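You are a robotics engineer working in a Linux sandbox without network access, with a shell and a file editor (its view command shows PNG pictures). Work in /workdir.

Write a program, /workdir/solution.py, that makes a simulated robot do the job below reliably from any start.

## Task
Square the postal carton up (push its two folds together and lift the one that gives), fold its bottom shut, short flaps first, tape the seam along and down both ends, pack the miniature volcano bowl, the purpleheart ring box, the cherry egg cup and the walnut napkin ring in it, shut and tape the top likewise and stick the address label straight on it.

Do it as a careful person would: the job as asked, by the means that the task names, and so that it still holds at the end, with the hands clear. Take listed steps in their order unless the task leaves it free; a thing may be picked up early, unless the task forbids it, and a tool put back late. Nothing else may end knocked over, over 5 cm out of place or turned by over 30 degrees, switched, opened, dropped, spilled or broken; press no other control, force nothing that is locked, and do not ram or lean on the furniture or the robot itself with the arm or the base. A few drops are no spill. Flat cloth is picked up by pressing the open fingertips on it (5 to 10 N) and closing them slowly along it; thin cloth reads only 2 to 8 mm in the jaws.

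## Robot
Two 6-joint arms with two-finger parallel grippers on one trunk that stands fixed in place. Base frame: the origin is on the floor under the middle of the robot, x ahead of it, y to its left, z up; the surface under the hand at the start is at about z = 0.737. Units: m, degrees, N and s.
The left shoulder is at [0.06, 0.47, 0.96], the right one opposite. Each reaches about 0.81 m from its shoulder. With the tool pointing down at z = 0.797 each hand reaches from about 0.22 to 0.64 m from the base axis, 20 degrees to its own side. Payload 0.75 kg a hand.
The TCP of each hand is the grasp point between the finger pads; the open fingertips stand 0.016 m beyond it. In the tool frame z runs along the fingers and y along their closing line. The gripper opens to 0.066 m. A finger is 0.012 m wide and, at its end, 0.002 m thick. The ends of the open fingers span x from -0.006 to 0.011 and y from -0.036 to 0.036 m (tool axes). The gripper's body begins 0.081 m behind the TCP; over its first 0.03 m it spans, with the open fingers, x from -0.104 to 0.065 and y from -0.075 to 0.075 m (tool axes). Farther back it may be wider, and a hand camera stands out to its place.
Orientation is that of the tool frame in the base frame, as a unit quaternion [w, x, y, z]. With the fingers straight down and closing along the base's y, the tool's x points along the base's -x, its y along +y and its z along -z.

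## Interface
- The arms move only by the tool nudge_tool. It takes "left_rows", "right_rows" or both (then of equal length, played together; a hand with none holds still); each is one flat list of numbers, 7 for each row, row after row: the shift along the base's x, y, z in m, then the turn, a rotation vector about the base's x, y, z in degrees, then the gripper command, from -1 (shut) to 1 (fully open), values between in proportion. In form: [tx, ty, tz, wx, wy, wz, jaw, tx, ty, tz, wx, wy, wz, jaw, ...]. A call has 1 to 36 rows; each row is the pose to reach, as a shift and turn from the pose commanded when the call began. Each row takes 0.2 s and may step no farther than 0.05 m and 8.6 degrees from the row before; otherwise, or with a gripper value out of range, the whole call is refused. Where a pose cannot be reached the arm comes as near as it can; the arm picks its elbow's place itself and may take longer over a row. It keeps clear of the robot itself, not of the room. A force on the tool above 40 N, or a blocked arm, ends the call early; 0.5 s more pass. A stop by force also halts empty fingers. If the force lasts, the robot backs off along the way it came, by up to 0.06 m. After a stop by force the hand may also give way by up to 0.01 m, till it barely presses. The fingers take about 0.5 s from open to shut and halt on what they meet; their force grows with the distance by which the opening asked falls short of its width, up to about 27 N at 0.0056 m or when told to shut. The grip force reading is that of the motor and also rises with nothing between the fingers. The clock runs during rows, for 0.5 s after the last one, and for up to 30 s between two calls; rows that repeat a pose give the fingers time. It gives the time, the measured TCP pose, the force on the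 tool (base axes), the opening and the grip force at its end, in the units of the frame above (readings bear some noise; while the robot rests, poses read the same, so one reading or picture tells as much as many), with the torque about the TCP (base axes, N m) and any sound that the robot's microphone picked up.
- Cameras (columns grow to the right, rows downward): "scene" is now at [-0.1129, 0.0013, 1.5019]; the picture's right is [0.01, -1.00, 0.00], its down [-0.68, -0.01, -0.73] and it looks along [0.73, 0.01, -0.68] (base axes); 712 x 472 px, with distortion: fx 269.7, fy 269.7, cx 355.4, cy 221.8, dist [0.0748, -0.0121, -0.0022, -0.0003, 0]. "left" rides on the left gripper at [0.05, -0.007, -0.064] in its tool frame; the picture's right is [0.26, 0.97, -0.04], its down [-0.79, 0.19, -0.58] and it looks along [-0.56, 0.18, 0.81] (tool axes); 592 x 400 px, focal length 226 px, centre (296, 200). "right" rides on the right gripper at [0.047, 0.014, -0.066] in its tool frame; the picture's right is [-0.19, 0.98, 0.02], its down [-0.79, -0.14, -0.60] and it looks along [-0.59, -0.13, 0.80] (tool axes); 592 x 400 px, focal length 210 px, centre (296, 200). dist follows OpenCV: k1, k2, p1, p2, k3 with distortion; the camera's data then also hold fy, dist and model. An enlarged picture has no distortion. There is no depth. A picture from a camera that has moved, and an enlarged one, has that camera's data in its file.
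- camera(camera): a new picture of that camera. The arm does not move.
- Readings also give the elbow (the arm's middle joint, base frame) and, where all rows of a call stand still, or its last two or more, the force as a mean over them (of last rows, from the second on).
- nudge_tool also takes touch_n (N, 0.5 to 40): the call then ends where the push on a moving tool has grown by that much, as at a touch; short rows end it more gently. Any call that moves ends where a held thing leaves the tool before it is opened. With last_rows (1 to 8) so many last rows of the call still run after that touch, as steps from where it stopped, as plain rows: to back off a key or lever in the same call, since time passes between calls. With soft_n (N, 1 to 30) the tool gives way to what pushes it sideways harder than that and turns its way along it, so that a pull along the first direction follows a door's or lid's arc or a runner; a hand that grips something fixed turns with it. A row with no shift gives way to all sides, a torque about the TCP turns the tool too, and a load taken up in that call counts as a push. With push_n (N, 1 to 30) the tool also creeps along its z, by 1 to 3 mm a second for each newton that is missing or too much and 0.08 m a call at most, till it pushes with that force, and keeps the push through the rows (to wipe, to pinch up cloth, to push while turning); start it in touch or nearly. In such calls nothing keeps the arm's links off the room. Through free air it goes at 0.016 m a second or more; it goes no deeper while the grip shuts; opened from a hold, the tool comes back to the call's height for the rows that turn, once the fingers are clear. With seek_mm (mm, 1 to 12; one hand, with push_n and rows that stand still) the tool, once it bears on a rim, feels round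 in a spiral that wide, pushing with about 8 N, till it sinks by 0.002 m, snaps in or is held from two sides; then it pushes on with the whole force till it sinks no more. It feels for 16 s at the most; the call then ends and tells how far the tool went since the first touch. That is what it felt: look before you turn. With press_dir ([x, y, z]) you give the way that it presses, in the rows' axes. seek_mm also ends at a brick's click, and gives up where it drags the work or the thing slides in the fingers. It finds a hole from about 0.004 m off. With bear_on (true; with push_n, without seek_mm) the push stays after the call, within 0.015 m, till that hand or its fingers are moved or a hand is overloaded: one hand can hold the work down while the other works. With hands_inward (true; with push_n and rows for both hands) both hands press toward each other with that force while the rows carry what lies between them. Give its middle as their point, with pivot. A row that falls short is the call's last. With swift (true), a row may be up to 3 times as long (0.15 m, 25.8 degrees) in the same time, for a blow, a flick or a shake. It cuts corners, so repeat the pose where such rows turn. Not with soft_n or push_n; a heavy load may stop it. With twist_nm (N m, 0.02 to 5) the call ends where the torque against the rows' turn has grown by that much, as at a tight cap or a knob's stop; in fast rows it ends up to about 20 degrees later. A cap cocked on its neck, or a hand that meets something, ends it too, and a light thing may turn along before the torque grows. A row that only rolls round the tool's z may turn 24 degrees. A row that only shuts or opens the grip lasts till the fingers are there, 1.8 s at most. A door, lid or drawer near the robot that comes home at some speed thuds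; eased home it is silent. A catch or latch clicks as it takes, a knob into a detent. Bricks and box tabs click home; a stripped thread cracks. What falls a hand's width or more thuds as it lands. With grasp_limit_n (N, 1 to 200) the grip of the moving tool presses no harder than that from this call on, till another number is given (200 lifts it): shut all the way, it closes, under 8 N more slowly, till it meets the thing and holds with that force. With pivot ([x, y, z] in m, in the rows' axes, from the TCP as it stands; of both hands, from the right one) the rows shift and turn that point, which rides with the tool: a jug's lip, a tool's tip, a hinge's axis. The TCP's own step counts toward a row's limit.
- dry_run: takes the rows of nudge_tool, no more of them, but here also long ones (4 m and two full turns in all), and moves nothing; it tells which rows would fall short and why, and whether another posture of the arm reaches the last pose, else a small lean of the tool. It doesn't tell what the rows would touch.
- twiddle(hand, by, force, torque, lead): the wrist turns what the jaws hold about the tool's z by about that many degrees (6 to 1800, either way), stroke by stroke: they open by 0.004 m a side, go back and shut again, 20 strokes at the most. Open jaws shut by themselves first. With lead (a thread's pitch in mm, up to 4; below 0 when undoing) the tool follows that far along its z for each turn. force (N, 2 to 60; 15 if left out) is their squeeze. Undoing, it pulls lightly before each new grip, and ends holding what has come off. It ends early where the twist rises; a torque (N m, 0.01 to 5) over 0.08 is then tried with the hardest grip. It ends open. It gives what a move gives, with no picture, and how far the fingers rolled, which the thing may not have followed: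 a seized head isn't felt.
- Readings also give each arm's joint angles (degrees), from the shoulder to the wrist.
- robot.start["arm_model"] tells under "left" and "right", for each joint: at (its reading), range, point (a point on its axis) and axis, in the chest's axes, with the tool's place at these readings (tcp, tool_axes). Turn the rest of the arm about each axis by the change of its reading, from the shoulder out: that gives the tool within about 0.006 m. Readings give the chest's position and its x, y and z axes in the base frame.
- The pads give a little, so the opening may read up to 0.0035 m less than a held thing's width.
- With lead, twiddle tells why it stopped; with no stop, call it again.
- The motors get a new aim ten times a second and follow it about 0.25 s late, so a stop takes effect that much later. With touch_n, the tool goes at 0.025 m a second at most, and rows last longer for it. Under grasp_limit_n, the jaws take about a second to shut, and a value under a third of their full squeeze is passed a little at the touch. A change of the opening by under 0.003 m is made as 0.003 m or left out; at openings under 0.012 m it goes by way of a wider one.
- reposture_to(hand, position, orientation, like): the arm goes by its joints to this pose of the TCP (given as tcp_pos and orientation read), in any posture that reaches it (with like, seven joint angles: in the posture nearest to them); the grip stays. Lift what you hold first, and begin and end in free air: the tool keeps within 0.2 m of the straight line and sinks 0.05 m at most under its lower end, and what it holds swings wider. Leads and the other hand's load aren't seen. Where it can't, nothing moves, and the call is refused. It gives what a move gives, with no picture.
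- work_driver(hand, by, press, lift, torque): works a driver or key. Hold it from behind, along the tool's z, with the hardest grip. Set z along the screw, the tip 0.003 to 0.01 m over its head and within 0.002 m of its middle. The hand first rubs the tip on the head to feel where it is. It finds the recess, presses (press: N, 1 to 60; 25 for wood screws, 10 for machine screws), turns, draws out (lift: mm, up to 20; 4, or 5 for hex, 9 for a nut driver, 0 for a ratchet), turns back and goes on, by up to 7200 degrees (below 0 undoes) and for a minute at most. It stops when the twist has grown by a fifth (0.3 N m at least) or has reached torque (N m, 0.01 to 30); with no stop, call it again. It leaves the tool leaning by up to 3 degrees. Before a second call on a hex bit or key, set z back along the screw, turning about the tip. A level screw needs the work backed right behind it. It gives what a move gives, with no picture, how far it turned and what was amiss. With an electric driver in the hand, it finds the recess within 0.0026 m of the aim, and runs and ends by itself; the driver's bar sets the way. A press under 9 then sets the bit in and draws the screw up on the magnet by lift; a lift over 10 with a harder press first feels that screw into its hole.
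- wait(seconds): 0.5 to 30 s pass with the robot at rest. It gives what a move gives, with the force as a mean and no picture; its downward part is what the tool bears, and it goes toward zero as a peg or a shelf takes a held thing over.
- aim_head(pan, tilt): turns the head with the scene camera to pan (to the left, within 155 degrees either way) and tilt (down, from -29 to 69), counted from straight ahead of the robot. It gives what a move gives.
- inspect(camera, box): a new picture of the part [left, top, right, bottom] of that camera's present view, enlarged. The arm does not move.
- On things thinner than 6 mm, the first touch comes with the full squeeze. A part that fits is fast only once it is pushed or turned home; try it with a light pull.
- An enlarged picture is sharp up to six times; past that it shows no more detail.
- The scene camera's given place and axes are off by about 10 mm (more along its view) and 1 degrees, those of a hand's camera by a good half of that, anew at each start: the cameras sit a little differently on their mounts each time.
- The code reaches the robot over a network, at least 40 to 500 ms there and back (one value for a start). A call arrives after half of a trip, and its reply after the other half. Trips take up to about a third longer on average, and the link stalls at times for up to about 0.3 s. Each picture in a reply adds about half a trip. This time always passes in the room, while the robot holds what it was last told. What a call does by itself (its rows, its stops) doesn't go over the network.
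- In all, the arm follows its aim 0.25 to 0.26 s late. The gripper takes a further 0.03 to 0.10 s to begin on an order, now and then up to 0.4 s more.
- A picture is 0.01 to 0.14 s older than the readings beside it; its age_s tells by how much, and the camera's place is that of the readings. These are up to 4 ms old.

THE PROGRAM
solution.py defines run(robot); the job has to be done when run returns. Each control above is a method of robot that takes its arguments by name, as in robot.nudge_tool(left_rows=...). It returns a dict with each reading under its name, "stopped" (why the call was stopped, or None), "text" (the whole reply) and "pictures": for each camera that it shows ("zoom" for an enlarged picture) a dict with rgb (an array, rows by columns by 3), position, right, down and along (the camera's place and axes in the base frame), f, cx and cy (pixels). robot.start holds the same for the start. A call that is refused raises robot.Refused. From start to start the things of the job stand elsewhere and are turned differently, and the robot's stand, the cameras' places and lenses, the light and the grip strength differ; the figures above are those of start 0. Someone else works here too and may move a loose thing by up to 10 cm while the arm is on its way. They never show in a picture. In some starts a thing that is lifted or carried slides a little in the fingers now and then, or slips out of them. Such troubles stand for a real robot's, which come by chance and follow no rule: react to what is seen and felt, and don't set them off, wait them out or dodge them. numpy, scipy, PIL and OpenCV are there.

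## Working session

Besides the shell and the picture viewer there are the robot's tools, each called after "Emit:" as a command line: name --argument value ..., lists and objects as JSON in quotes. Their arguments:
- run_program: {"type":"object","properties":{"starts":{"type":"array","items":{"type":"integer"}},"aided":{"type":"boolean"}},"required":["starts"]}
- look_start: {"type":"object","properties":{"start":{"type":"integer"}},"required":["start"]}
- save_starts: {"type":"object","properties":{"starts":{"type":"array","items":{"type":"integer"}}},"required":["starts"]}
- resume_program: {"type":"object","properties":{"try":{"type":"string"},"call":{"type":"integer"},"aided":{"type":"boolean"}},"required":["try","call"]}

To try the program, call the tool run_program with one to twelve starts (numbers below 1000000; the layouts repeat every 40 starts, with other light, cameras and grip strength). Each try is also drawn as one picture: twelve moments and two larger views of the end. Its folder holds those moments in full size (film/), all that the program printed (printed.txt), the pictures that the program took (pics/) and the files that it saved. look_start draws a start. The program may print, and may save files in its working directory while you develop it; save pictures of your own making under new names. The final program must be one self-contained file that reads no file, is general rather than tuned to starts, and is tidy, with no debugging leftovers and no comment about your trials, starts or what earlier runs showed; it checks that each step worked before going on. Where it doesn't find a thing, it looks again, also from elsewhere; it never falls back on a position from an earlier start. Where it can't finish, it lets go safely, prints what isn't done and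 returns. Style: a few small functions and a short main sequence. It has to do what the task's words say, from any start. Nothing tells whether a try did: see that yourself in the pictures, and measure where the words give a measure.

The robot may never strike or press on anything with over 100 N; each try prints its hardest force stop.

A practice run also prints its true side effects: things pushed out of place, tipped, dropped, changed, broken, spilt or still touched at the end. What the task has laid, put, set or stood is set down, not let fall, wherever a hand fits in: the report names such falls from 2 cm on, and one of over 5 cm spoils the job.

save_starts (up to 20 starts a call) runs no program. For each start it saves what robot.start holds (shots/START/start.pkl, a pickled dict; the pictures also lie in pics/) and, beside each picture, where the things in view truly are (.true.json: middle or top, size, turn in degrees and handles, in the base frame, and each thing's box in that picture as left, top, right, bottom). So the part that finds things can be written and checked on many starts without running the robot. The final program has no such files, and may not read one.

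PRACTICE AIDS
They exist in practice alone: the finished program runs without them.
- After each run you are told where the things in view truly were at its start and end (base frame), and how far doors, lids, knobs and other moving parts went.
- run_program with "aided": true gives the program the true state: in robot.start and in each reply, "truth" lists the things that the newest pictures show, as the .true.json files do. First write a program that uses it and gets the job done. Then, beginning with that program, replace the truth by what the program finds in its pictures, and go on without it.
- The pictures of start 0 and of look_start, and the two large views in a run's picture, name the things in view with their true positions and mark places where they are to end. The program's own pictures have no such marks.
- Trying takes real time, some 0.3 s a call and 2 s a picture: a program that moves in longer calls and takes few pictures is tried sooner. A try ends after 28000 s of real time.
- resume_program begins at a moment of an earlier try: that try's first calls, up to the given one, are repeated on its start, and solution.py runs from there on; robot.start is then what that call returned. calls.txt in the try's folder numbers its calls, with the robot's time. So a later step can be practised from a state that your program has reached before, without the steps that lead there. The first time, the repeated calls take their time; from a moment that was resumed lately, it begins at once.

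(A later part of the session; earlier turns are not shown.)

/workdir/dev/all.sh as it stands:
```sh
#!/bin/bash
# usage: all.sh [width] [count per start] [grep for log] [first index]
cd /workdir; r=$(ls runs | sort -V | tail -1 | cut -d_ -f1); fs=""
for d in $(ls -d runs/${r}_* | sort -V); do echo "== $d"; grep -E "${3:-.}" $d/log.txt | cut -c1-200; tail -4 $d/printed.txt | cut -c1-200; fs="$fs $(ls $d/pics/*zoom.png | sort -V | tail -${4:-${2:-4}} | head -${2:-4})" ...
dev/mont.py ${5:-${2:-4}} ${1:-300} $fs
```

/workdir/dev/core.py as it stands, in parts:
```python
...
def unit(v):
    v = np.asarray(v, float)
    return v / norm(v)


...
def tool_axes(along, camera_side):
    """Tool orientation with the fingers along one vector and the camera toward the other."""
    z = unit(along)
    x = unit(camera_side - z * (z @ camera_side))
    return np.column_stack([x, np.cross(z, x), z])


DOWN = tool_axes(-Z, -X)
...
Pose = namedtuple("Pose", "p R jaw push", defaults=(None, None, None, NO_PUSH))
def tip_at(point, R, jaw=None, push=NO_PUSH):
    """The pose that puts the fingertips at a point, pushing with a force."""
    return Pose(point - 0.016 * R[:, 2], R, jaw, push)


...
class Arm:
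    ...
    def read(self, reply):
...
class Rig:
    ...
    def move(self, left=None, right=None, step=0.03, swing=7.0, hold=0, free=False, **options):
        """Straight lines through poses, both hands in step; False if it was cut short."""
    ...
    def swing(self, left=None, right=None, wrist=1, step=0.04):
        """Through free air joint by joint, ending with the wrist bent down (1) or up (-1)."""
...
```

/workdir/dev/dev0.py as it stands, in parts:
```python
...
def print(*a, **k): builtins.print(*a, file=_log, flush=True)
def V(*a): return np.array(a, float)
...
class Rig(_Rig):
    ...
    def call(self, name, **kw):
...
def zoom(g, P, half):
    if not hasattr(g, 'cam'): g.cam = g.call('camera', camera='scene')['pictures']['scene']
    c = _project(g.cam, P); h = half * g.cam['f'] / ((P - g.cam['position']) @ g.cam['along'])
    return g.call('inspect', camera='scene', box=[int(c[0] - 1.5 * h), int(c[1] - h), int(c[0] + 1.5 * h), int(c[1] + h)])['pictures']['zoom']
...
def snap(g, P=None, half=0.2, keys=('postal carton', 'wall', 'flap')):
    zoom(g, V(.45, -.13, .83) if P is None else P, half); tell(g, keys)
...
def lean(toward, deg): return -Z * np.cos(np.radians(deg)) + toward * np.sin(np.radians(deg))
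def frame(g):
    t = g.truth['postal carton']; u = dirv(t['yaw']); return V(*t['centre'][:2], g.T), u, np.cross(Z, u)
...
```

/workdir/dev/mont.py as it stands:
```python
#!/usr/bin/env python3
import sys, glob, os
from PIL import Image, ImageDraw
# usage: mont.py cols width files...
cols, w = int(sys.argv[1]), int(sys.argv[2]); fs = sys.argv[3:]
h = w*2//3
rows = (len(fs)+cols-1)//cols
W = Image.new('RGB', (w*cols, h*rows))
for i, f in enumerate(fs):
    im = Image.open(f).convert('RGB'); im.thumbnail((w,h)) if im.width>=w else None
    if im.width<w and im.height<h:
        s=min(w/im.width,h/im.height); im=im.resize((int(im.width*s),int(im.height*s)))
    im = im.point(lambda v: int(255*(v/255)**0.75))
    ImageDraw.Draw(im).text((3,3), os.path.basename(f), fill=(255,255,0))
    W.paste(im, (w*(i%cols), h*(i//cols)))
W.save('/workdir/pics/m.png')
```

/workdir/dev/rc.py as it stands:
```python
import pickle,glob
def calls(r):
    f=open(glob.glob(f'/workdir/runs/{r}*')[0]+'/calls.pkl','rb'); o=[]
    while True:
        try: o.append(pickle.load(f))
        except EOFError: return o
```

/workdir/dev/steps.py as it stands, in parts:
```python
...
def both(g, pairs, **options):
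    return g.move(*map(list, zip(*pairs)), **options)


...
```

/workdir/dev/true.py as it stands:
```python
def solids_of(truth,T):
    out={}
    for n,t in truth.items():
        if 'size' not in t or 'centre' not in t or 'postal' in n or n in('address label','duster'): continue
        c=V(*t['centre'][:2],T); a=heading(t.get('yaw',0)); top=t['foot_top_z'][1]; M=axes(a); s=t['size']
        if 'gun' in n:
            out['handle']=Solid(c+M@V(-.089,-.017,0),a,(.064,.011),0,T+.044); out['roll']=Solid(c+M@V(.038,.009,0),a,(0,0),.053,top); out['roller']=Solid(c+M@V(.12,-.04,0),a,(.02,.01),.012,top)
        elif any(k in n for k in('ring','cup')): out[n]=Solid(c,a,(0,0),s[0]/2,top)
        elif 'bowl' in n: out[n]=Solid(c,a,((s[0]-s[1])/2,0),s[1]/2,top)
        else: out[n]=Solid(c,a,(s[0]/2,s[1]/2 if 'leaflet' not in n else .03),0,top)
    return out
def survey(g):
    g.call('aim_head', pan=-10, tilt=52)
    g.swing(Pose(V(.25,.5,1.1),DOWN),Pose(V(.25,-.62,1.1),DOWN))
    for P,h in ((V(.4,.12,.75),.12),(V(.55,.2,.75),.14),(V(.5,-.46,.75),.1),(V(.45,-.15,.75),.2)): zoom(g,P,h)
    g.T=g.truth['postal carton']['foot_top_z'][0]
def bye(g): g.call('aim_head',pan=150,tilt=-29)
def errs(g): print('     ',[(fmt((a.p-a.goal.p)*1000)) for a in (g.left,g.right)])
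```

Emit:
run_program --starts '[3,8,11]' --aided true

```text
start 3: the program ran to its end; ended at 65 s after 32 calls; force stops 0; side effects: none; picture: runs/043_start3/film.png
truly, at the start (base frame, m): postal carton middle [0.425, -0.178, 0.744], turned -74.0 degrees; miniature volcano bowl middle [0.326, 0.137, 0.753], turned 116.0 degrees; postal carton inside top [0.382, -0.191, 0.821], turned -74.0 degrees; purpleheart ring box middle [0.481, 0.022, 0.762], turned -69.0 degrees; cherry egg cup middle [0.405, 0.125, 0.762], turned -72.0 degrees; walnut napkin ring middle [0.384, -0.013, 0.758], turned -74.0 degrees; address label middle [0.57, 0.014, 0.817], turned -90.0 degrees; postal carton back wall middle [0.467, -0.322, 0.753], turned to 178.0 degrees (shut 90.0, open 0.0); postal carton back bottom flap middle [0.382, -0.347, 0.753], turned to 0.0 degrees (shut 90.0, open 0.0); postal carton front bottom flap middle [0.339, -0.203, 0.744], turned to 0.0 degrees (shut 90.0, open 0.0); postal carton left wall middle [0.416, -0.149, 0.75], turned to 2.0 degrees (shut 90.0, open 0.0); postal carton left bottom flap middle [0.335, -0.173, 0.75], turned to 0.0 degrees (shut 90.0, open 0.0); jaw screw middle [0.365, 0.219, 0.776], turned 173.0 degrees; postal carton back top flap middle [0.552, -0.297, 0.753], turned to 0.0 degrees (shut 90.0, open 0.0); jaw screw middle [0.41, 0.213, 0.776], turned 173.0 degrees; postal carton front top flap middle [0.51, -0.153, 0.744], turned to 0.0 degrees (shut 90.0, open 0.0)
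truly, at the end (base frame, m): postal carton middle [0.392, -0.038, 0.744], turned -95.0 degrees; miniature volcano bowl middle [0.326, 0.137, 0.753], turned 116.0 degrees; postal carton inside top [0.348, -0.035, 0.821], turned -95.0 degrees; purpleheart ring box middle [0.485, 0.081, 0.762], turned -57.0 degrees; cherry egg cup middle [0.406, 0.139, 0.762], turned -77.0 degrees; walnut napkin ring middle [0.399, 0.093, 0.758], turned -80.0 degrees; address label middle [0.57, 0.014, 0.817], turned -90.0 degrees; postal carton back top flap middle [0.469, -0.186, 0.798], turned to 0.2 degrees (shut 90.0, open 0.0); postal carton left bottom flap middle [0.311, 0.003, 0.773], turned to 0.6 degrees (shut 90.0, open 0.0); postal carton back bottom flap middle [0.292, -0.172, 0.798], turned to 0.0 degrees (shut 90.0, open 0.0); postal carton front bottom flap middle [0.304, -0.031, 0.744], turned to 0.5 degrees (shut 90.0, open 0.0); postal carton back wall middle [0.381, -0.179, 0.798], turned to 160.4 degrees (shut 90.0, open 0.0); postal carton front top flap middle [0.481, -0.046, 0.744], turned to 0.3 degrees (shut 90.0, open 0.0); postal carton right bottom flap middle [0.293, -0.207, 0.769], turned to 0.0 degrees (shut 90.0, open 0.0); postal carton left wall middle [0.395, -0.003, 0.773], turned to 19.6 degrees (shut 90.0, open 0.0); postal carton left top flap middle [0.48, -0.011, 0.772], turned to 0.9 degrees (shut 90.0, open 0.0)
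truly, parts that move: postal carton back wall turns from 90 (shut) to 0 (open) degrees: 178 at the start, 92.8 to 178 on the way, 160.4 at the end; postal carton back bottom flap turns from 90 (shut) to 0 (open) degrees: 0 at the start, 0 to 0 on the way, 0 at the end; postal carton front bottom flap turns from 90 (shut) to 0 (open) degrees: 0 at the start, 0 to 1.1 on the way, 0.5 at the end; postal carton left wall turns from 90 (shut) to 0 (open) degrees: 2 at the start, 2 to 87.2 on the way, 19.6 at the end; postal carton left bottom flap turns from 90 (shut) to 0 (open) degrees: 0 at the start, 0 to 1.5 on the way, 0.6 at the end; postal carton back top flap turns from 90 (shut) to 0 (open) degrees: 0 at the start, 0 to 0.2 on the way, 0.2 at the end; postal carton front top flap turns from 90 (shut) to 0 (open) degrees: 0 at the start, 0 to 0.3 on the way, 0.3 at the end; postal carton left top flap turns from 90 (shut) to 0 (open) degrees: 0 at the start, 0 to 0.9 on the way, 0.9 at the end

start 8: the program ran to its end; ended at 76 s after 36 calls; force stops 0; side effects: none; picture: runs/043_start8/film.png
truly, at the start (base frame, m): postal carton middle [0.426, -0.071, 0.74], turned -60.0 degrees; miniature volcano bowl middle [0.369, 0.163, 0.749], turned -44.0 degrees; postal carton inside top [0.388, -0.093, 0.817], turned -60.0 degrees; purpleheart ring box middle [0.399, 0.245, 0.758], turned -89.0 degrees; cherry egg cup middle [0.306, 0.091, 0.758], turned -13.0 degrees; walnut napkin ring middle [0.281, 0.194, 0.754], turned 80.0 degrees; address label middle [0.526, 0.18, 0.814], turned -66.0 degrees; red hex key middle [0.493, 0.303, 0.796], turned -98.0 degrees; jaw screw middle [0.44, 0.311, 0.773], turned 172.0 degrees;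 jaw screw middle [0.394, 0.318, 0.773], turned 172.0 degrees; jaw screw middle [0.349, 0.325, 0.773], turned 172.0 degrees; label feeder middle [0.55, 0.191, 0.776], turned -66.0 degrees; screw rack middle [0.394, 0.318, 0.757], turned -98.0 degrees; jaw screw middle [0.303, 0.331, 0.773], turned 172.0 degrees; postal carton left bottom flap middle [0.338, -0.088, 0.747], turned to 0.0 degrees (shut 90.0, open 0.0); postal carton front bottom flap middle [0.35, -0.116, 0.74], turned to 0.0 degrees (shut 90.0, open 0.0)
truly, at the end (base frame, m): postal carton middle [0.412, -0.05, 0.74], turned -59.0 degrees; miniature volcano bowl middle [0.369, 0.163, 0.749], turned -44.0 degrees; postal carton inside top [0.374, -0.073, 0.817], turned -59.0 degrees; purpleheart ring box middle [0.399, 0.245, 0.758], turned -89.0 degrees; cherry egg cup middle [0.306, 0.091, 0.758], turned -13.0 degrees; walnut napkin ring middle [0.281, 0.194, 0.754], turned 80.0 degrees; address label middle [0.526, 0.18, 0.814], turned -66.0 degrees; postal carton back wall middle [0.49, -0.178, 0.749], turned to 178.0 degrees (shut 90.0, open 0.0); postal carton back top flap middle [0.566, -0.131, 0.749], turned to 0.0 degrees (shut 90.0, open 0.0); postal carton left bottom flap middle [0.324, -0.068, 0.747], turned to 0.0 degrees (shut 90.0, open 0.0); postal carton front bottom flap middle [0.336, -0.096, 0.74], turned to 0.0 degrees (shut 90.0, open 0.0); postal carton left wall middle [0.396, -0.024, 0.747], turned to 2.0 degrees (shut 90.0, open 0.0); postal carton back bottom flap middle [0.414, -0.224, 0.749], turned to 0.0 degrees (shut 90.0, open 0.0); postal carton left top flap middle [0.469, 0.02, 0.747], turned to 0.0 degrees (shut 90.0, open 0.0); postal carton front top flap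 middle [0.488, -0.003, 0.74], turned to 0.0 degrees (shut 90.0, open 0.0); red tape gun middle [0.559, -0.393, 0.768], turned 4.0 degrees
truly, parts that move: postal carton left bottom flap turns from 90 (shut) to 0 (open) degrees: 0 at the start, 0 to 0 on the way, 0 at the end; postal carton front bottom flap turns from 90 (shut) to 0 (open) degrees: 0 at the start, 0 to 0 on the way, 0 at the end; postal carton left wall turns from 90 (shut) to 0 (open) degrees: 2 at the start, 2 to 2 on the way, 2 at the end; postal carton back wall turns from 90 (shut) to 0 (open) degrees: 178 at the start, 178 to 178 on the way, 178 at the end; postal carton left top flap turns from 90 (shut) to 0 (open) degrees: 0 at the start, 0 to 0 on the way, 0 at the end; postal carton back bottom flap turns from 90 (shut) to 0 (open) degrees: 0 at the start, 0 to 0 on the way, 0 at the end; postal carton back top flap turns from 90 (shut) to 0 (open) degrees: 0 at the start, 0 to 0 on the way, 0 at the end; postal carton front top flap turns from 90 (shut) to 0 (open) degrees: 0 at the start, 0 to 0 on the way, 0 at the end

start 11: the program ran to its end; ended at 74 s after 38 calls; force stops 3, the hardest at 42 N; side effects: none; picture: runs/043_start11/film.png
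truly, at the start (base frame, m): miniature volcano bowl middle [0.407, 0.194, 0.75], turned -32.0 degrees; postal carton inside top [0.457, -0.085, 0.818], turned -111.0 degrees; purpleheart ring box middle [0.321, -0.002, 0.759], turned 169.0 degrees; cherry egg cup middle [0.407, 0.093, 0.759], turned -57.0 degrees; walnut napkin ring middle [0.47, 0.09, 0.755], turned -8.0 degrees; address label middle [0.586, 0.148, 0.815], turned -89.0 degrees; postal carton back bottom flap middle [0.363, -0.21, 0.751], turned to 0.0 degrees (shut 90.0, open 0.0); postal carton back wall middle [0.446, -0.241, 0.751], turned to 178.0 degrees (shut 90.0, open 0.0); postal carton front bottom flap middle [0.416, -0.07, 0.742], turned to 0.0 degrees (shut 90.0, open 0.0); postal carton left bottom flap middle [0.43, -0.043, 0.748], turned to 0.0 degrees (shut 90.0, open 0.0); jaw screw middle [0.384, 0.27, 0.774], turned -166.0 degrees; postal carton left wall middle [0.509, -0.073, 0.748], turned to 2.0 degrees (shut 90.0, open 0.0); postal carton back top flap middle [0.529, -0.272, 0.751], turned to 0.0 degrees (shut 90.0, open 0.0); postal carton front top flap middle [0.582, -0.132, 0.742], turned to 0.0 degrees (shut 90.0, open 0.0); postal carton left top flap middle [0.589, -0.102, 0.748], turned to 0.0 degrees (shut 90.0, open 0.0); screw rack middle [0.473, 0.292, 0.758], turned -76.0 degrees
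truly, at the end (base frame, m): postal carton middle [0.429, -0.121, 0.742], turned -93.0 degrees; miniature volcano bowl middle [0.407, 0.194, 0.75], turned -32.0 degrees; postal carton inside top [0.384, -0.118, 0.818], turned -93.0 degrees; purpleheart ring box middle [0.289, -0.002, 0.759], turned 145.0 degrees; cherry egg cup middle [0.407, 0.093, 0.759], turned -57.0 degrees; walnut napkin ring middle [0.47, 0.09, 0.755], turned -8.0 degrees; address label middle [0.586, 0.148, 0.815], turned -89.0 degrees; postal carton left bottom flap middle [0.345, -0.086, 0.748], turned to 0.3 degrees (shut 90.0, open 0.0); postal carton front top flap middle [0.517, -0.125, 0.742], turned to 0.0 degrees (shut 90.0, open 0.0); postal carton back top flap middle [0.509, -0.275, 0.751], turned to 0.0 degrees (shut 90.0, open 0.0); postal carton front bottom flap middle [0.34, -0.116, 0.742], turned to 0.0 degrees (shut 90.0, open 0.0); postal carton left top flap middle [0.515, -0.095, 0.748], turned to 0.0 degrees (shut 90.0, open 0.0); postal carton back wall middle [0.421, -0.27, 0.751], turned to 178.0 degrees (shut 90.0, open 0.0); postal carton left wall middle [0.43, -0.091, 0.748], turned to 2.0 degrees (shut 90.0, open 0.0); postal carton back bottom flap middle [0.332, -0.266, 0.751], turned to 0.0 degrees (shut 90.0, open 0.0); red tape gun middle [0.559, -0.409, 0.769], turned -5.0 degrees
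truly, parts that move: postal carton back bottom flap turns from 90 (shut) to 0 (open) degrees: 0 at the start, 0 to 0 on the way, 0 at the end; postal carton back wall turns from 90 (shut) to 0 (open) degrees: 178 at the start, 178 to 178 on the way, 178 at the end; postal carton front bottom flap turns from 90 (shut) to 0 (open) degrees: 0 at the start, 0 to 0 on the way, 0 at the end; postal carton left bottom flap turns from 90 (shut) to 0 (open) degrees: 0 at the start, 0 to 0.3 on the way, 0.3 at the end; postal carton left wall turns from 90 (shut) to 0 (open) degrees: 2 at the start, 2 to 2 on the way, 2 at the end; postal carton back top flap turns from 90 (shut) to 0 (open) degrees: 0 at the start, 0 to 0 on the way, 0 at the end; postal carton front top flap turns from 90 (shut) to 0 (open) degrees: 0 at the start, 0 to 0 on the way, 0 at the end; postal carton left top flap turns from 90 (shut) to 0 (open) degrees: 0 at the start, 0 to 0 on the way, 0 at the end
```

```bash
cd /workdir/dev; ./all.sh 260 6
```

```text
== runs/043_start3
grip -0.03 (0.625, 30) (np.float64(0.7976925947267319), -10)
0.0
  T 12 lw:17 postal carton [0.424, -0.179, 0.744] yaw -74.0 tilt 0
      ['1 0 1', '-3 -6 -3']
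  T 15 lw:72 postal carton [0.387, -0.163, 0.745] yaw -86.0 tilt 1
      ['-5 -8 5', '4 -0 1']
  T 20 lw:33 postal carton [0.388, -0.047, 0.744] yaw -93.0 tilt 0
      ['4 4 -3', '-8 6 -8']
  T 23 lw:33 postal carton [0.388, -0.047, 0.744] yaw -93.0 tilt 0
      ['4 4 -2', '-2 1 -2']
  T 28 lw:21 postal carton [0.394, -0.038, 0.744] yaw -95.0 tilt 0
      ['2 -2 5', '-7 7 -4']
      ['11 3 3', '-9 8 -4']
  T 31 lw:20 postal carton [0.392, -0.038, 0.744] yaw -95.0 tilt 0
      ['-1 -1 -4', '-1 -3 -5']
== runs/043_start8
grip 0.0 (np.float64(0.44285988130176357), -20) (1.0, 0)
0.0
  T 12 lw:2 postal carton [0.412, -0.05, 0.74] yaw -59.0 tilt 0
      ['21 -13 29', '-32 61 -8']
  T 15 lw:2 postal carton [0.412, -0.05, 0.74] yaw -59.0 tilt 0
      ['-9 -10 4', '-1 9 -3']
  T 20 lw:2 postal carton [0.412, -0.05, 0.74] yaw -59.0 tilt 0
      ['-4 -0 -1', '-7 4 -9']
  T 23 lw:2 postal carton [0.412, -0.05, 0.74] yaw -59.0 tilt 0
      ['-4 -0 -1', '1 -1 -1']
  !! limit 24 left 13 sing 8 56 20 0 107 16 8 162
  !! limit 25 left 22 sing 2 56 31 0 105 118 2 60
  !! limit 26 left 36 sing 2 56 34 0 99 43 3 135
  !! limit 27 left 9 sing 4 55 27 0 106 125 24 94
  !! limit 27 right -99 sing 83 13 68 0 24 59 121 -84
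  ! 27 ['right hand out of reach, approached as far as the arm can: row 13 (row 13: joint 2 at its end (1 is at the shoulder); short by 0.005 m and 2.0 degrees)']
  T 30 lw:2 postal carton [0.412, -0.05, 0.74] yaw -59.0 tilt 0
      ['2 -0 1', '-0 -1 6']
  !! limit 31 right -99 sing 97 11 61 0 67 85 97 -38
  ! 31 ['right hand out of reach, approached as far as the arm can: row 1 (row 1: joint 2, 5 at its end (1 is at the shoulder); short by 0.007 m and 3.0 degrees)']
      ['1 -0 0', '0 -0 -0']
  !! limit 34 right -99 sing 99 10 64 0 58 85 99 -32
  T 35 lw:2 postal carton [0.412, -0.05, 0.74] yaw -59.0 tilt 0
      ['3 1 0', '-1 -0 -2']
== runs/043_start11
grip 0.0 (0.5257207817685057, 20) (1.0, 0)
  ! 10 ['stopped in row 4 (left hand): the force on the tool passed its limit at 42 N (the readings are from after the stop); the commanded pose is now the measured one']
0.0
  ! 13 ['stopped in row 8 (left hand): the force on the tool passed its limit at 40 N (the readings are from after the stop); the commanded pose is now the measured one']
  T 16 lw:2 postal carton [0.499, -0.101, 0.742] yaw -111.0 tilt 0
      ['-0 0 0', '0 1 -0']
  ! 17 ['stopped in row 7 (left hand): the force on the tool passed its limit at 40 N (the readings are from after the stop); the commanded pose is now the measured one']
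  T 21 lw:2 postal carton [0.432, -0.12, 0.742] yaw -94.0 tilt 0
      ['-2 -9 8', '-4 9 -3']
  T 26 lw:2 postal carton [0.429, -0.121, 0.742] yaw -93.0 tilt 0
      ['2 2 -4', '-8 8 -6']
  T 29 lw:2 postal carton [0.429, -0.121, 0.742] yaw -93.0 tilt 0
      ['2 2 -4', '-0 1 -1']
  T 34 lw:2 postal carton [0.429, -0.121, 0.742] yaw -93.0 tilt 0
      ['3 -0 3', '-5 10 -0']
      ['15 4 2', '-7 10 0']
  T 37 lw:2 postal carton [0.429, -0.121, 0.742] yaw -93.0 tilt 0
      ['0 0 -2', '1 -2 1']
```

View /workdir/pics/m.png

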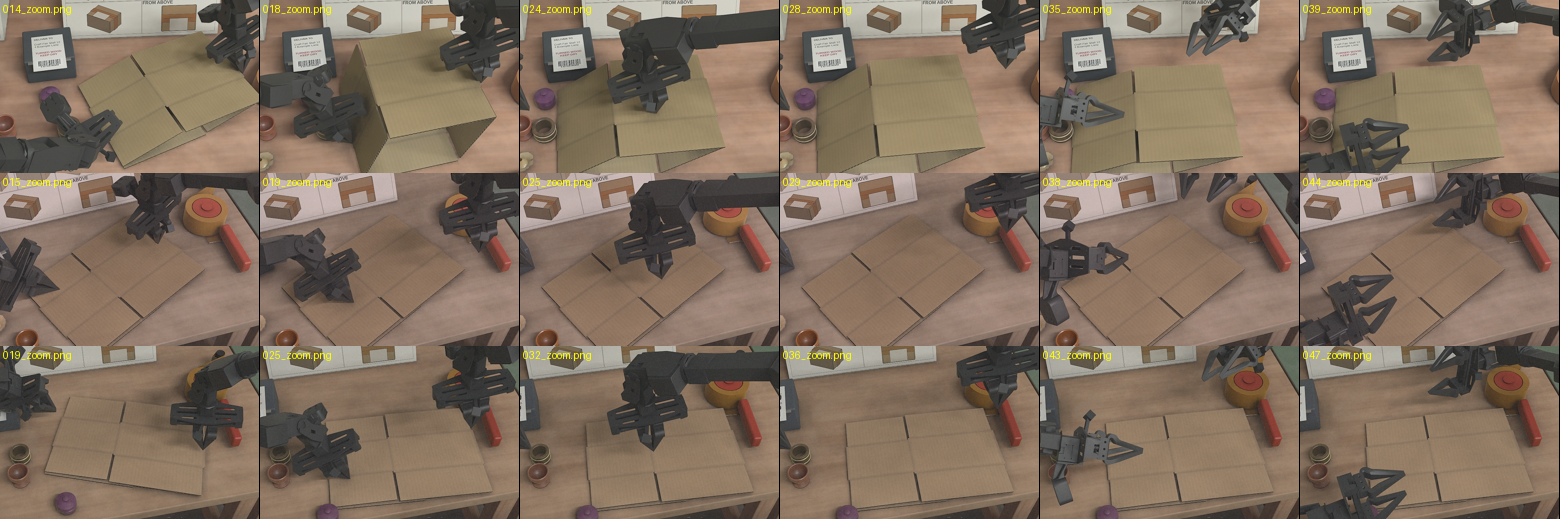

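```bash
cd /workdir/dev; python3 - <<'E'
from rc import calls
for i,(n,k,r) in enumerate(calls('043_start11')[7:17],8):
    if 'left_tcp_pos' in r: print(i,n,r['left_tcp_pos'],r['left_contact_force'],r['left_moment'],r['left_joint angles'])
E
./mont.py 2 600 ../runs/043_start11/film/02* ../runs/043_start8/pics/038_zoom.png
```

```text
8 nudge_tool [0.5408, 0.0215, 0.8345] [-8.0, 5.5, 1.9] [0.03, 0.04, -0.06] [35.2, 53.5, 0.0, 56.8, 38.8, 45.4, -0.9]
9 nudge_tool [0.5457, 0.017, 0.8091] [-13.6, 8.5, 20.6] [2.15, 0.07, 1.03] [35.2, 56.9, 0.0, 55.9, 42.4, 42.4, -4.8]
10 nudge_tool [0.5516, 0.0129, 0.813] [1.7, -0.8, 3.8] [0.65, 0.09, 0.1] [35.1, 57.0, 0.0, 55.8, 44.7, 40.5, -7.3]
11 reposture_to [0.5515, 0.0129, 0.8131] [-5.1, 4.2, 3.8] [0.52, 0.03, 0.17] [35.1, 57.0, 0.0, 55.8, 44.7, 40.5, -7.3]
12 reposture_to [0.5515, 0.0129, 0.8131] [-4.9, 4.0, 5.1] [0.5, 0.0, 0.11] [35.1, 57.0, 0.0, 55.8, 44.8, 40.5, -7.3]
13 nudge_tool [0.5563, 0.0059, 0.8138] [1.1, -1.1, 2.8] [0.44, -0.03, 0.09] [35.6, 58.1, 0.0, 53.8, 44.3, 39.5, -7.6]
14 reposture_to [0.5562, 0.0059, 0.8139] [-6.7, 4.6, 3.1] [0.23, -0.05, 0.11] [35.6, 58.1, 0.0, 53.8, 44.4, 39.5, -7.7]
15 reposture_to [0.5562, 0.0059, 0.814] [-6.4, 4.9, 3.3] [0.2, 0.02, 0.11] [35.6, 58.1, 0.0, 53.8, 44.4, 39.5, -7.8]
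17 nudge_tool [0.5562, 0.0048, 0.8137] [-1.3, -0.5, 2.6] [0.35, 0.03, -0.01] [35.7, 58.2, 0.0, 53.7, 44.2, 39.3, -8.2]
```

View /workdir/pics/m.png

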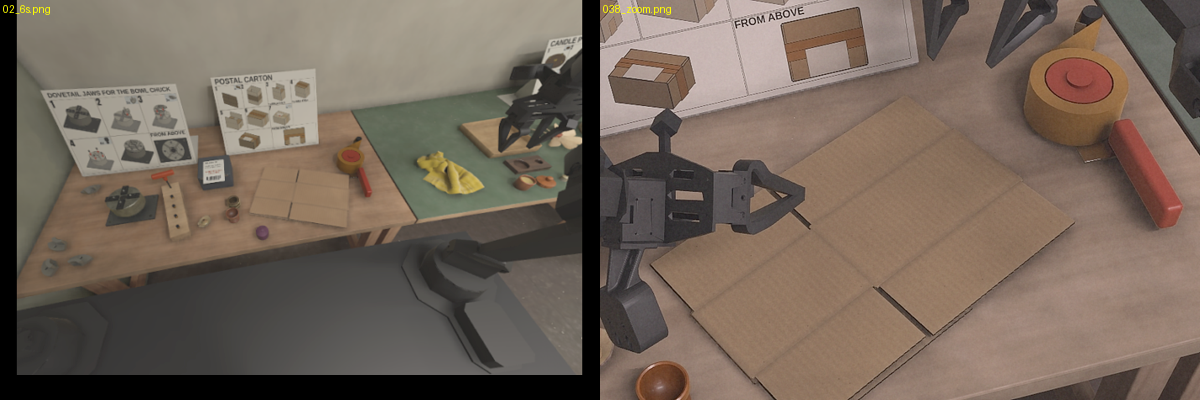

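```bash
cd /workdir/dev; python3 - <<'E'
s=open('true.py').read()
s=s.replace("    g.T=g.truth","    zoom(g,V(*g.truth['address label']['centre']),.05); zoom(g,V(*g.truth['postal carton']['centre']),.1)\n    g.T=g.truth").replace("def bye(g): g.call('aim_head',pan=150,tilt=-29)\n","")
open('true.py','w').write(s)
E
cat > e5.py <<'E'
def run(robot):
    g=Rig(robot); g.verbose=False; survey(g); T=g.T; K=('postal','left wall')
    p=V(.3,-.12,1.05); w=unit(p-g.cam['position']); z=unit(Y-w*(w@Y))
    for x in (np.cross(w,z),-w):
        g.swing(right=Pose(p,tool_axes(z,x),-.5)); zoom(g,g.right.p-.04*z,.08); print(g.right.p,g.right.R.tolist())
    g.swing(Pose(V(.4,.1,.9),DOWN),Pose(V(.4,-.3,.9),DOWN))
    for l,cam,rl in ((24,1,0),(32,1,0),(40,1,0),(24,-1,0),(32,-1,0),(40,-1,0)):
        c,u,v=frame(g)
        def P(a=2,F=0,out=0,z=0,down=(0,0)):
            a=np.radians(a); C=c+.105*u+.15*(np.cos(a)*u+np.sin(a)*Z)+.004*Z
            return (tip_at(c-.117*u+z*Z+.003*Z,tool_axes(lean(u,l),cam*u),-.6,-down[0]*Z),tip_at(C+(.01+out)*u+(z-.009)*Z,tool_axes(lean(-u,rl),u),.3,-F*u-down[1]*Z))
        g.swing(*P(z=.09,out=.008)); both(g,[P(z=.025,out=.008)],free=True)
        both(g,[P(out=.008,down=(8,1)),P(down=(8,1)),P(2,6,-.005,down=(8,0))],step=.008)
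        for a,F in ((9,11),(10,18)):
            g.move(right=P(a,F,-.005)[1],step=.008,hold=1); snap(g,c-.08*u,.08,K)
        errs(g); g.move(right=[P(2,5,-.005)[1],P(out=.005)[1]],step=.008); both(g,[P(z=.09,out=.008)])
E
./mk.sh core.py plan.py dev0.py true.py steps.py e5.py; for s in 8; do python3 mock.py $s; done
```

```text
  !! limit 27 left 19 sing 8 54 38 0 102 25 8 150
  !! limit 34 left 22 sing 8 53 25 0 109 35 8 140
  !! limit 35 left 35 sing 4 53 35 0 109 126 5 48
  !! limit 36 left 29 sing 6 53 38 0 108 146 8 29
  !! limit 42 left 35 sing 4 53 25 0 109 35 8 140
  !! limit 43 left 41 sing 9 54 29 0 94 4 33 -9
  !! limit 55 left 32 sing 8 54 38 0 102 25 8 -30
  !! limit 62 left 44 sing 8 53 25 0 109 35 8 -40
  !! limit 63 left 35 sing 4 53 35 0 109 126 5 -132
  !! limit 64 left 24 sing 6 53 38 0 108 146 8 -151
  !! limit 70 left 35 sing 4 53 25 0 109 35 8 -40
mock done
```

```bash
cd /workdir/dev; sed -i 's/tool_axes(lean(u,l),cam\*u),-.6/turn(v,-l)@turn(u,side)@tool_axes(-Z,cam*u),SHUT/; s/        c,u,v=frame(g)$/        c,u,v=frame(g); side=-25 if bearing(u)>-80 else 20/; s/(40,1,0),//; s/,(40,-1,0)/,(16,-1,0),(16,1,0)/' e5.py; ./mk.sh core.py plan.py dev0.py true.py steps.py e5.py; for s in 8 11; do python3 mock.py $s; done
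```

```text
mock done
mock done
```

Emit:
run_program --starts '[8,11]' --aided true

```text
start 8: the program ran to its end; ended at 126 s after 88 calls; force stops 13, the hardest at 48 N; side effects: none; picture: runs/044_start8/film.png
truly, at the start (base frame, m): postal carton middle [0.426, -0.071, 0.74], turned -60.0 degrees; miniature volcano bowl middle [0.369, 0.163, 0.749], turned -44.0 degrees; postal carton inside top [0.388, -0.093, 0.817], turned -60.0 degrees; purpleheart ring box middle [0.399, 0.245, 0.758], turned -89.0 degrees; cherry egg cup middle [0.306, 0.091, 0.758], turned -13.0 degrees; walnut napkin ring middle [0.281, 0.194, 0.754], turned 80.0 degrees; address label middle [0.526, 0.18, 0.814], turned -66.0 degrees; red hex key middle [0.493, 0.303, 0.796], turned -98.0 degrees; jaw screw middle [0.44, 0.311, 0.773], turned 172.0 degrees; jaw screw middle [0.394, 0.318, 0.773], turned 172.0 degrees; jaw screw middle [0.349, 0.325, 0.773], turned 172.0 degrees; label feeder middle [0.55, 0.191, 0.776], turned -66.0 degrees; screw rack middle [0.394, 0.318, 0.757], turned -98.0 degrees; jaw screw middle [0.303, 0.331, 0.773], turned 172.0 degrees; postal carton left bottom flap middle [0.338, -0.088, 0.747], turned to 0.0 degrees (shut 90.0, open 0.0); postal carton front bottom flap middle [0.35, -0.116, 0.74], turned to 0.0 degrees (shut 90.0, open 0.0)
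truly, at the end (base frame, m): postal carton middle [0.374, -0.02, 0.741], turned -52.0 degrees; miniature volcano bowl middle [0.369, 0.163, 0.749], turned -44.0 degrees; postal carton inside top [0.339, -0.048, 0.817], turned -52.0 degrees; purpleheart ring box middle [0.399, 0.245, 0.758], turned -89.0 degrees; cherry egg cup middle [0.305, 0.092, 0.758], turned -13.0 degrees; walnut napkin ring middle [0.281, 0.194, 0.754], turned 80.0 degrees; address label middle [0.526, 0.18, 0.814], turned -66.0 degrees; red tape gun middle [0.581, -0.244, 0.768], turned 11.0 degrees; postal carton left wall middle [0.356, 0.003, 0.747], turned to 2.0 degrees (shut 90.0, open 0.0); postal carton right wall middle [0.485, -0.163, 0.743], turned to 2.0 degrees (shut 90.0, open 0.0); postal carton left top flap middle [0.423, 0.056, 0.747], turned to 0.0 degrees (shut 90.0, open 0.0); postal carton back wall middle [0.467, -0.139, 0.749], turned to 178.0 degrees (shut 90.0, open 0.0); postal carton front top flap middle [0.444, 0.034, 0.741], turned to 0.0 degrees (shut 90.0, open 0.0); postal carton left bottom flap middle [0.289, -0.049, 0.747], turned to 0.0 degrees (shut 90.0, open 0.0); postal carton back bottom flap middle [0.397, -0.193, 0.749], turned to 0.3 degrees (shut 90.0, open 0.0); postal carton back top flap middle [0.537, -0.084, 0.749], turned to 0.1 degrees (shut 90.0, open 0.0)
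truly, parts that move: postal carton left bottom flap turns from 90 (shut) to 0 (open) degrees: 0 at the start, 0 to 0 on the way, 0 at the end; postal carton front bottom flap turns from 90 (shut) to 0 (open) degrees: 0 at the start, 0 to 0.2 on the way, 0.2 at the end; postal carton left wall turns from 90 (shut) to 0 (open) degrees: 2 at the start, 2 to 5.5 on the way, 2 at the end; postal carton back bottom flap turns from 90 (shut) to 0 (open) degrees: 0 at the start, 0 to 0.3 on the way, 0.3 at the end; postal carton back wall turns from 90 (shut) to 0 (open) degrees: 178 at the start, 174.5 to 178 on the way, 178 at the end; postal carton left top flap turns from 90 (shut) to 0 (open) degrees: 0 at the start, 0 to 0 on the way, 0 at the end; postal carton front top flap turns from 90 (shut) to 0 (open) degrees: 0 at the start, 0 to 0 on the way, 0 at the end; postal carton back top flap turns from 90 (shut) to 0 (open) degrees: 0 at the start, 0 to 0.1 on the way, 0.1 at the end

start 11: the program ran to its end; ended at 111 s after 77 calls; force stops 3, the hardest at 45 N; side effects: none; picture: runs/044_start11/film.png
truly, at the start (base frame, m): miniature volcano bowl middle [0.407, 0.194, 0.75], turned -32.0 degrees; postal carton inside top [0.457, -0.085, 0.818], turned -111.0 degrees; purpleheart ring box middle [0.321, -0.002, 0.759], turned 169.0 degrees; cherry egg cup middle [0.407, 0.093, 0.759], turned -57.0 degrees; walnut napkin ring middle [0.47, 0.09, 0.755], turned -8.0 degrees; address label middle [0.586, 0.148, 0.815], turned -89.0 degrees; postal carton back bottom flap middle [0.363, -0.21, 0.751], turned to 0.0 degrees (shut 90.0, open 0.0); postal carton back wall middle [0.446, -0.241, 0.751], turned to 178.0 degrees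 (shut 90.0, open 0.0); postal carton front bottom flap middle [0.416, -0.07, 0.742], turned to 0.0 degrees (shut 90.0, open 0.0); postal carton left bottom flap middle [0.43, -0.043, 0.748], turned to 0.0 degrees (shut 90.0, open 0.0); jaw screw middle [0.384, 0.27, 0.774], turned -166.0 degrees; postal carton left wall middle [0.509, -0.073, 0.748], turned to 2.0 degrees (shut 90.0, open 0.0); postal carton back top flap middle [0.529, -0.272, 0.751], turned to 0.0 degrees (shut 90.0, open 0.0); postal carton front top flap middle [0.582, -0.132, 0.742], turned to 0.0 degrees (shut 90.0, open 0.0); postal carton left top flap middle [0.589, -0.102, 0.748], turned to 0.0 degrees (shut 90.0, open 0.0); screw rack middle [0.473, 0.292, 0.758], turned -76.0 degrees
truly, at the end (base frame, m): postal carton middle [0.452, -0.109, 0.742], turned -96.0 degrees; miniature volcano bowl middle [0.407, 0.194, 0.75], turned -32.0 degrees; postal carton inside top [0.407, -0.104, 0.818], turned -96.0 degrees; purpleheart ring box middle [0.314, 0.0, 0.759], turned 170.0 degrees; cherry egg cup middle [0.407, 0.093, 0.759], turned -57.0 degrees; walnut napkin ring middle [0.47, 0.09, 0.755], turned -8.0 degrees; address label middle [0.586, 0.148, 0.815], turned -89.0 degrees; postal carton left wall middle [0.455, -0.079, 0.748], turned to 2.0 degrees (shut 90.0, open 0.0); postal carton right wall middle [0.432, -0.288, 0.744], turned to 2.0 degrees (shut 90.0, open 0.0); postal carton left bottom flap middle [0.371, -0.07, 0.748], turned to 0.1 degrees (shut 90.0, open 0.0); postal carton left top flap middle [0.54, -0.088, 0.748], turned to 0.0 degrees (shut 90.0, open 0.0); postal carton back wall middle [0.435, -0.258, 0.751], turned to 178.0 degrees (shut 90.0, open 0.0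); postal carton right bottom flap middle [0.348, -0.279, 0.744], turned to -0.0 degrees (shut 90.0, open 0.0); postal carton right top flap middle [0.517, -0.297, 0.744], turned to 0.1 degrees (shut 90.0, open 0.0); postal carton front bottom flap middle [0.364, -0.099, 0.742], turned to 0.0 degrees (shut 90.0, open 0.0); postal carton front top flap middle [0.54, -0.119, 0.742], turned to 0.0 degrees (shut 90.0, open 0.0)
truly, parts that move: postal carton back bottom flap turns from 90 (shut) to 0 (open) degrees: 0 at the start, 0 to 0 on the way, 0 at the end; postal carton back wall turns from 90 (shut) to 0 (open) degrees: 178 at the start, 178 to 178 on the way, 178 at the end; postal carton front bottom flap turns from 90 (shut) to 0 (open) degrees: 0 at the start, 0 to 0 on the way, 0 at the end; postal carton left bottom flap turns from 90 (shut) to 0 (open) degrees: 0 at the start, 0 to 0.1 on the way, 0.1 at the end; postal carton left wall turns from 90 (shut) to 0 (open) degrees: 2 at the start, 2 to 2 on the way, 2 at the end; postal carton back top flap turns from 90 (shut) to 0 (open) degrees: 0 at the start, 0 to 0 on the way, 0 at the end; postal carton front top flap turns from 90 (shut) to 0 (open) degrees: 0 at the start, 0 to 0 on the way, 0 at the end; postal carton left top flap turns from 90 (shut) to 0 (open) degrees: 0 at the start, 0 to 0 on the way, 0 at the end
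```

```bash
cd /workdir/dev; ./all.sh 260 6 'T|!|  \[' >/tmp/o; cat /tmp/o | sed 's/postal carton//'; ./mont.py 2 712 $(ls ../runs/044_start8/pics/*zoom.png | sed -n '7,8p;10p;14p')
```

```text
== runs/044_start8
  T 20 lw:2  [0.42, -0.066, 0.743] yaw -59.0 tilt 1
  T 22 lw:6  [0.419, -0.065, 0.741] yaw -60.0 tilt 0
      ['-5 11 -16', '-5 9 -2']
  T 29 lw:2  [0.415, -0.065, 0.74] yaw -59.0 tilt 0
  T 31 lw:2  [0.415, -0.065, 0.74] yaw -59.0 tilt 0
      ['-4 4 -12', '-36 66 -6']
  ! 37 ['stopped in row 4 (right hand): the force on the tool passed its limit at 41 N (the readings are from after the stop); the commanded pose is now the measured one']
  T 41 lw:2  [0.453, -0.101, 0.74] yaw -61.0 tilt 0
  T 43 lw:2  [0.428, -0.067, 0.74] yaw -60.0 tilt 0
      ['1 -1 0', '-2 55 32']
  ! 44 ['stopped in row 4 (right hand): the force on the tool passed its limit at 40 N (the readings are from after the stop); the commanded pose is now the measured one']
  ! 49 ['stopped in row 3 (right hand): the force on the tool passed its limit at 46 N (the readings are from after the stop); the commanded pose is now the measured one']
  ! 52 ['stopped in row 7 (right hand): the force on the tool passed its limit at 44 N (the readings are from after the stop); the commanded pose is now the measured one']
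  T 54 lw:2  [0.428, -0.067, 0.74] yaw -60.0 tilt 0
  ! 55 ['stopped in row 7 (right hand): the force on the tool passed its limit at 42 N (the readings are from after the stop); the commanded pose is now the measured one']
  T 57 lw:2  [0.411, -0.051, 0.74] yaw -57.0 tilt 0
      ['-1 0 -1', '2 -4 1']
  ! 58 ['stopped in row 8 (right hand): the force on the tool passed its limit at 43 N (the readings are from after the stop); the commanded pose is now the measured one']
  ! 63 ['stopped in row 3 (right hand): the force on the tool passed its limit at 40 N (the readings are from after the stop); the commanded pose is now the measured one']
  ! 66 ['stopped in row 6 (right hand): the force on the tool passed its limit at 44 N (the readings are from after the stop); the commanded pose is now the measured one']
  T 68 lw:2  [0.408, -0.048, 0.74] yaw -56.0 tilt 0
  T 70 lw:2  [0.384, -0.026, 0.74] yaw -54.0 tilt 0
      ['-1 0 1', '3 36 29']
  ! 71 ['stopped in row 4 (right hand): the force on the tool passed its limit at 40 N (the readings are from after the stop); the commanded pose is now the measured one']
  ! 77 ['stopped in row 2 (right hand): the force on the tool passed its limit at 42 N (the readings are from after the stop); the commanded pose is now the measured one']
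  ! 80 ['stopped in row 5 (right hand): the force on the tool passed its limit at 48 N (the readings are from after the stop); the commanded pose is now the measured one']
  T 82 lw:2  [0.384, -0.026, 0.74] yaw -54.0 tilt 0
  ! 83 ['stopped in row 6 (right hand): the force on the tool passed its limit at 42 N (the readings are from after the stop); the commanded pose is now the measured one']
  T 85 lw:2  [0.374, -0.02, 0.74] yaw -52.0 tilt 0
      ['1 -3 4', '1 -0 -0']
  ! 86 ['stopped in row 7 (right hand): the force on the tool passed its limit at 41 N (the readings are from after the stop); the commanded pose is now the measured one']
== runs/044_start11
  ! 18 ['stopped in row 7 (left hand): the force on the tool passed its limit at 40 N (the readings are from after the stop); the commanded pose is now the measured one']
  T 22 lw:2  [0.501, -0.097, 0.742] yaw -111.0 tilt 0
  T 24 lw:2  [0.501, -0.097, 0.742] yaw -111.0 tilt 0
      ['1 1 1', '5 35 10']
  ! 29 ['stopped in row 3 (left hand): the force on the tool passed its limit at 45 N (the readings are from after the stop); the commanded pose is now the measured one']
  T 33 lw:2  [0.485, -0.107, 0.742] yaw -107.0 tilt 0
  T 35 lw:2  [0.485, -0.107, 0.742] yaw -107.0 tilt 0
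      ['1 -1 3', '3 36 9']
  ! 41 ['stopped in row 9 (left hand): the force on the tool passed its limit at 40 N (the readings are from after the stop); the commanded pose is now the measured one']
  T 45 lw:2  [0.464, -0.107, 0.742] yaw -101.0 tilt 0
  T 47 lw:2  [0.464, -0.107, 0.742] yaw -101.0 tilt 0
      ['0 0 0', '-0 38 6']
  T 54 lw:2  [0.455, -0.107, 0.745] yaw -98.0 tilt 2
  T 56 lw:2  [0.456, -0.099, 0.746] yaw -98.0 tilt 2
      ['17 12 3', '1 24 3']
  T 63 lw:2  [0.456, -0.092, 0.742] yaw -98.0 tilt 0
  T 65 lw:2  [0.456, -0.092, 0.742] yaw -98.0 tilt 0
      ['-2 4 1', '-1 38 6']
  T 73 lw:2  [0.454, -0.102, 0.747] yaw -96.0 tilt 3
  T 75 lw:2  [0.453, -0.094, 0.748] yaw -96.0 tilt 4
      ['14 13 -1', '1 20 3']
```

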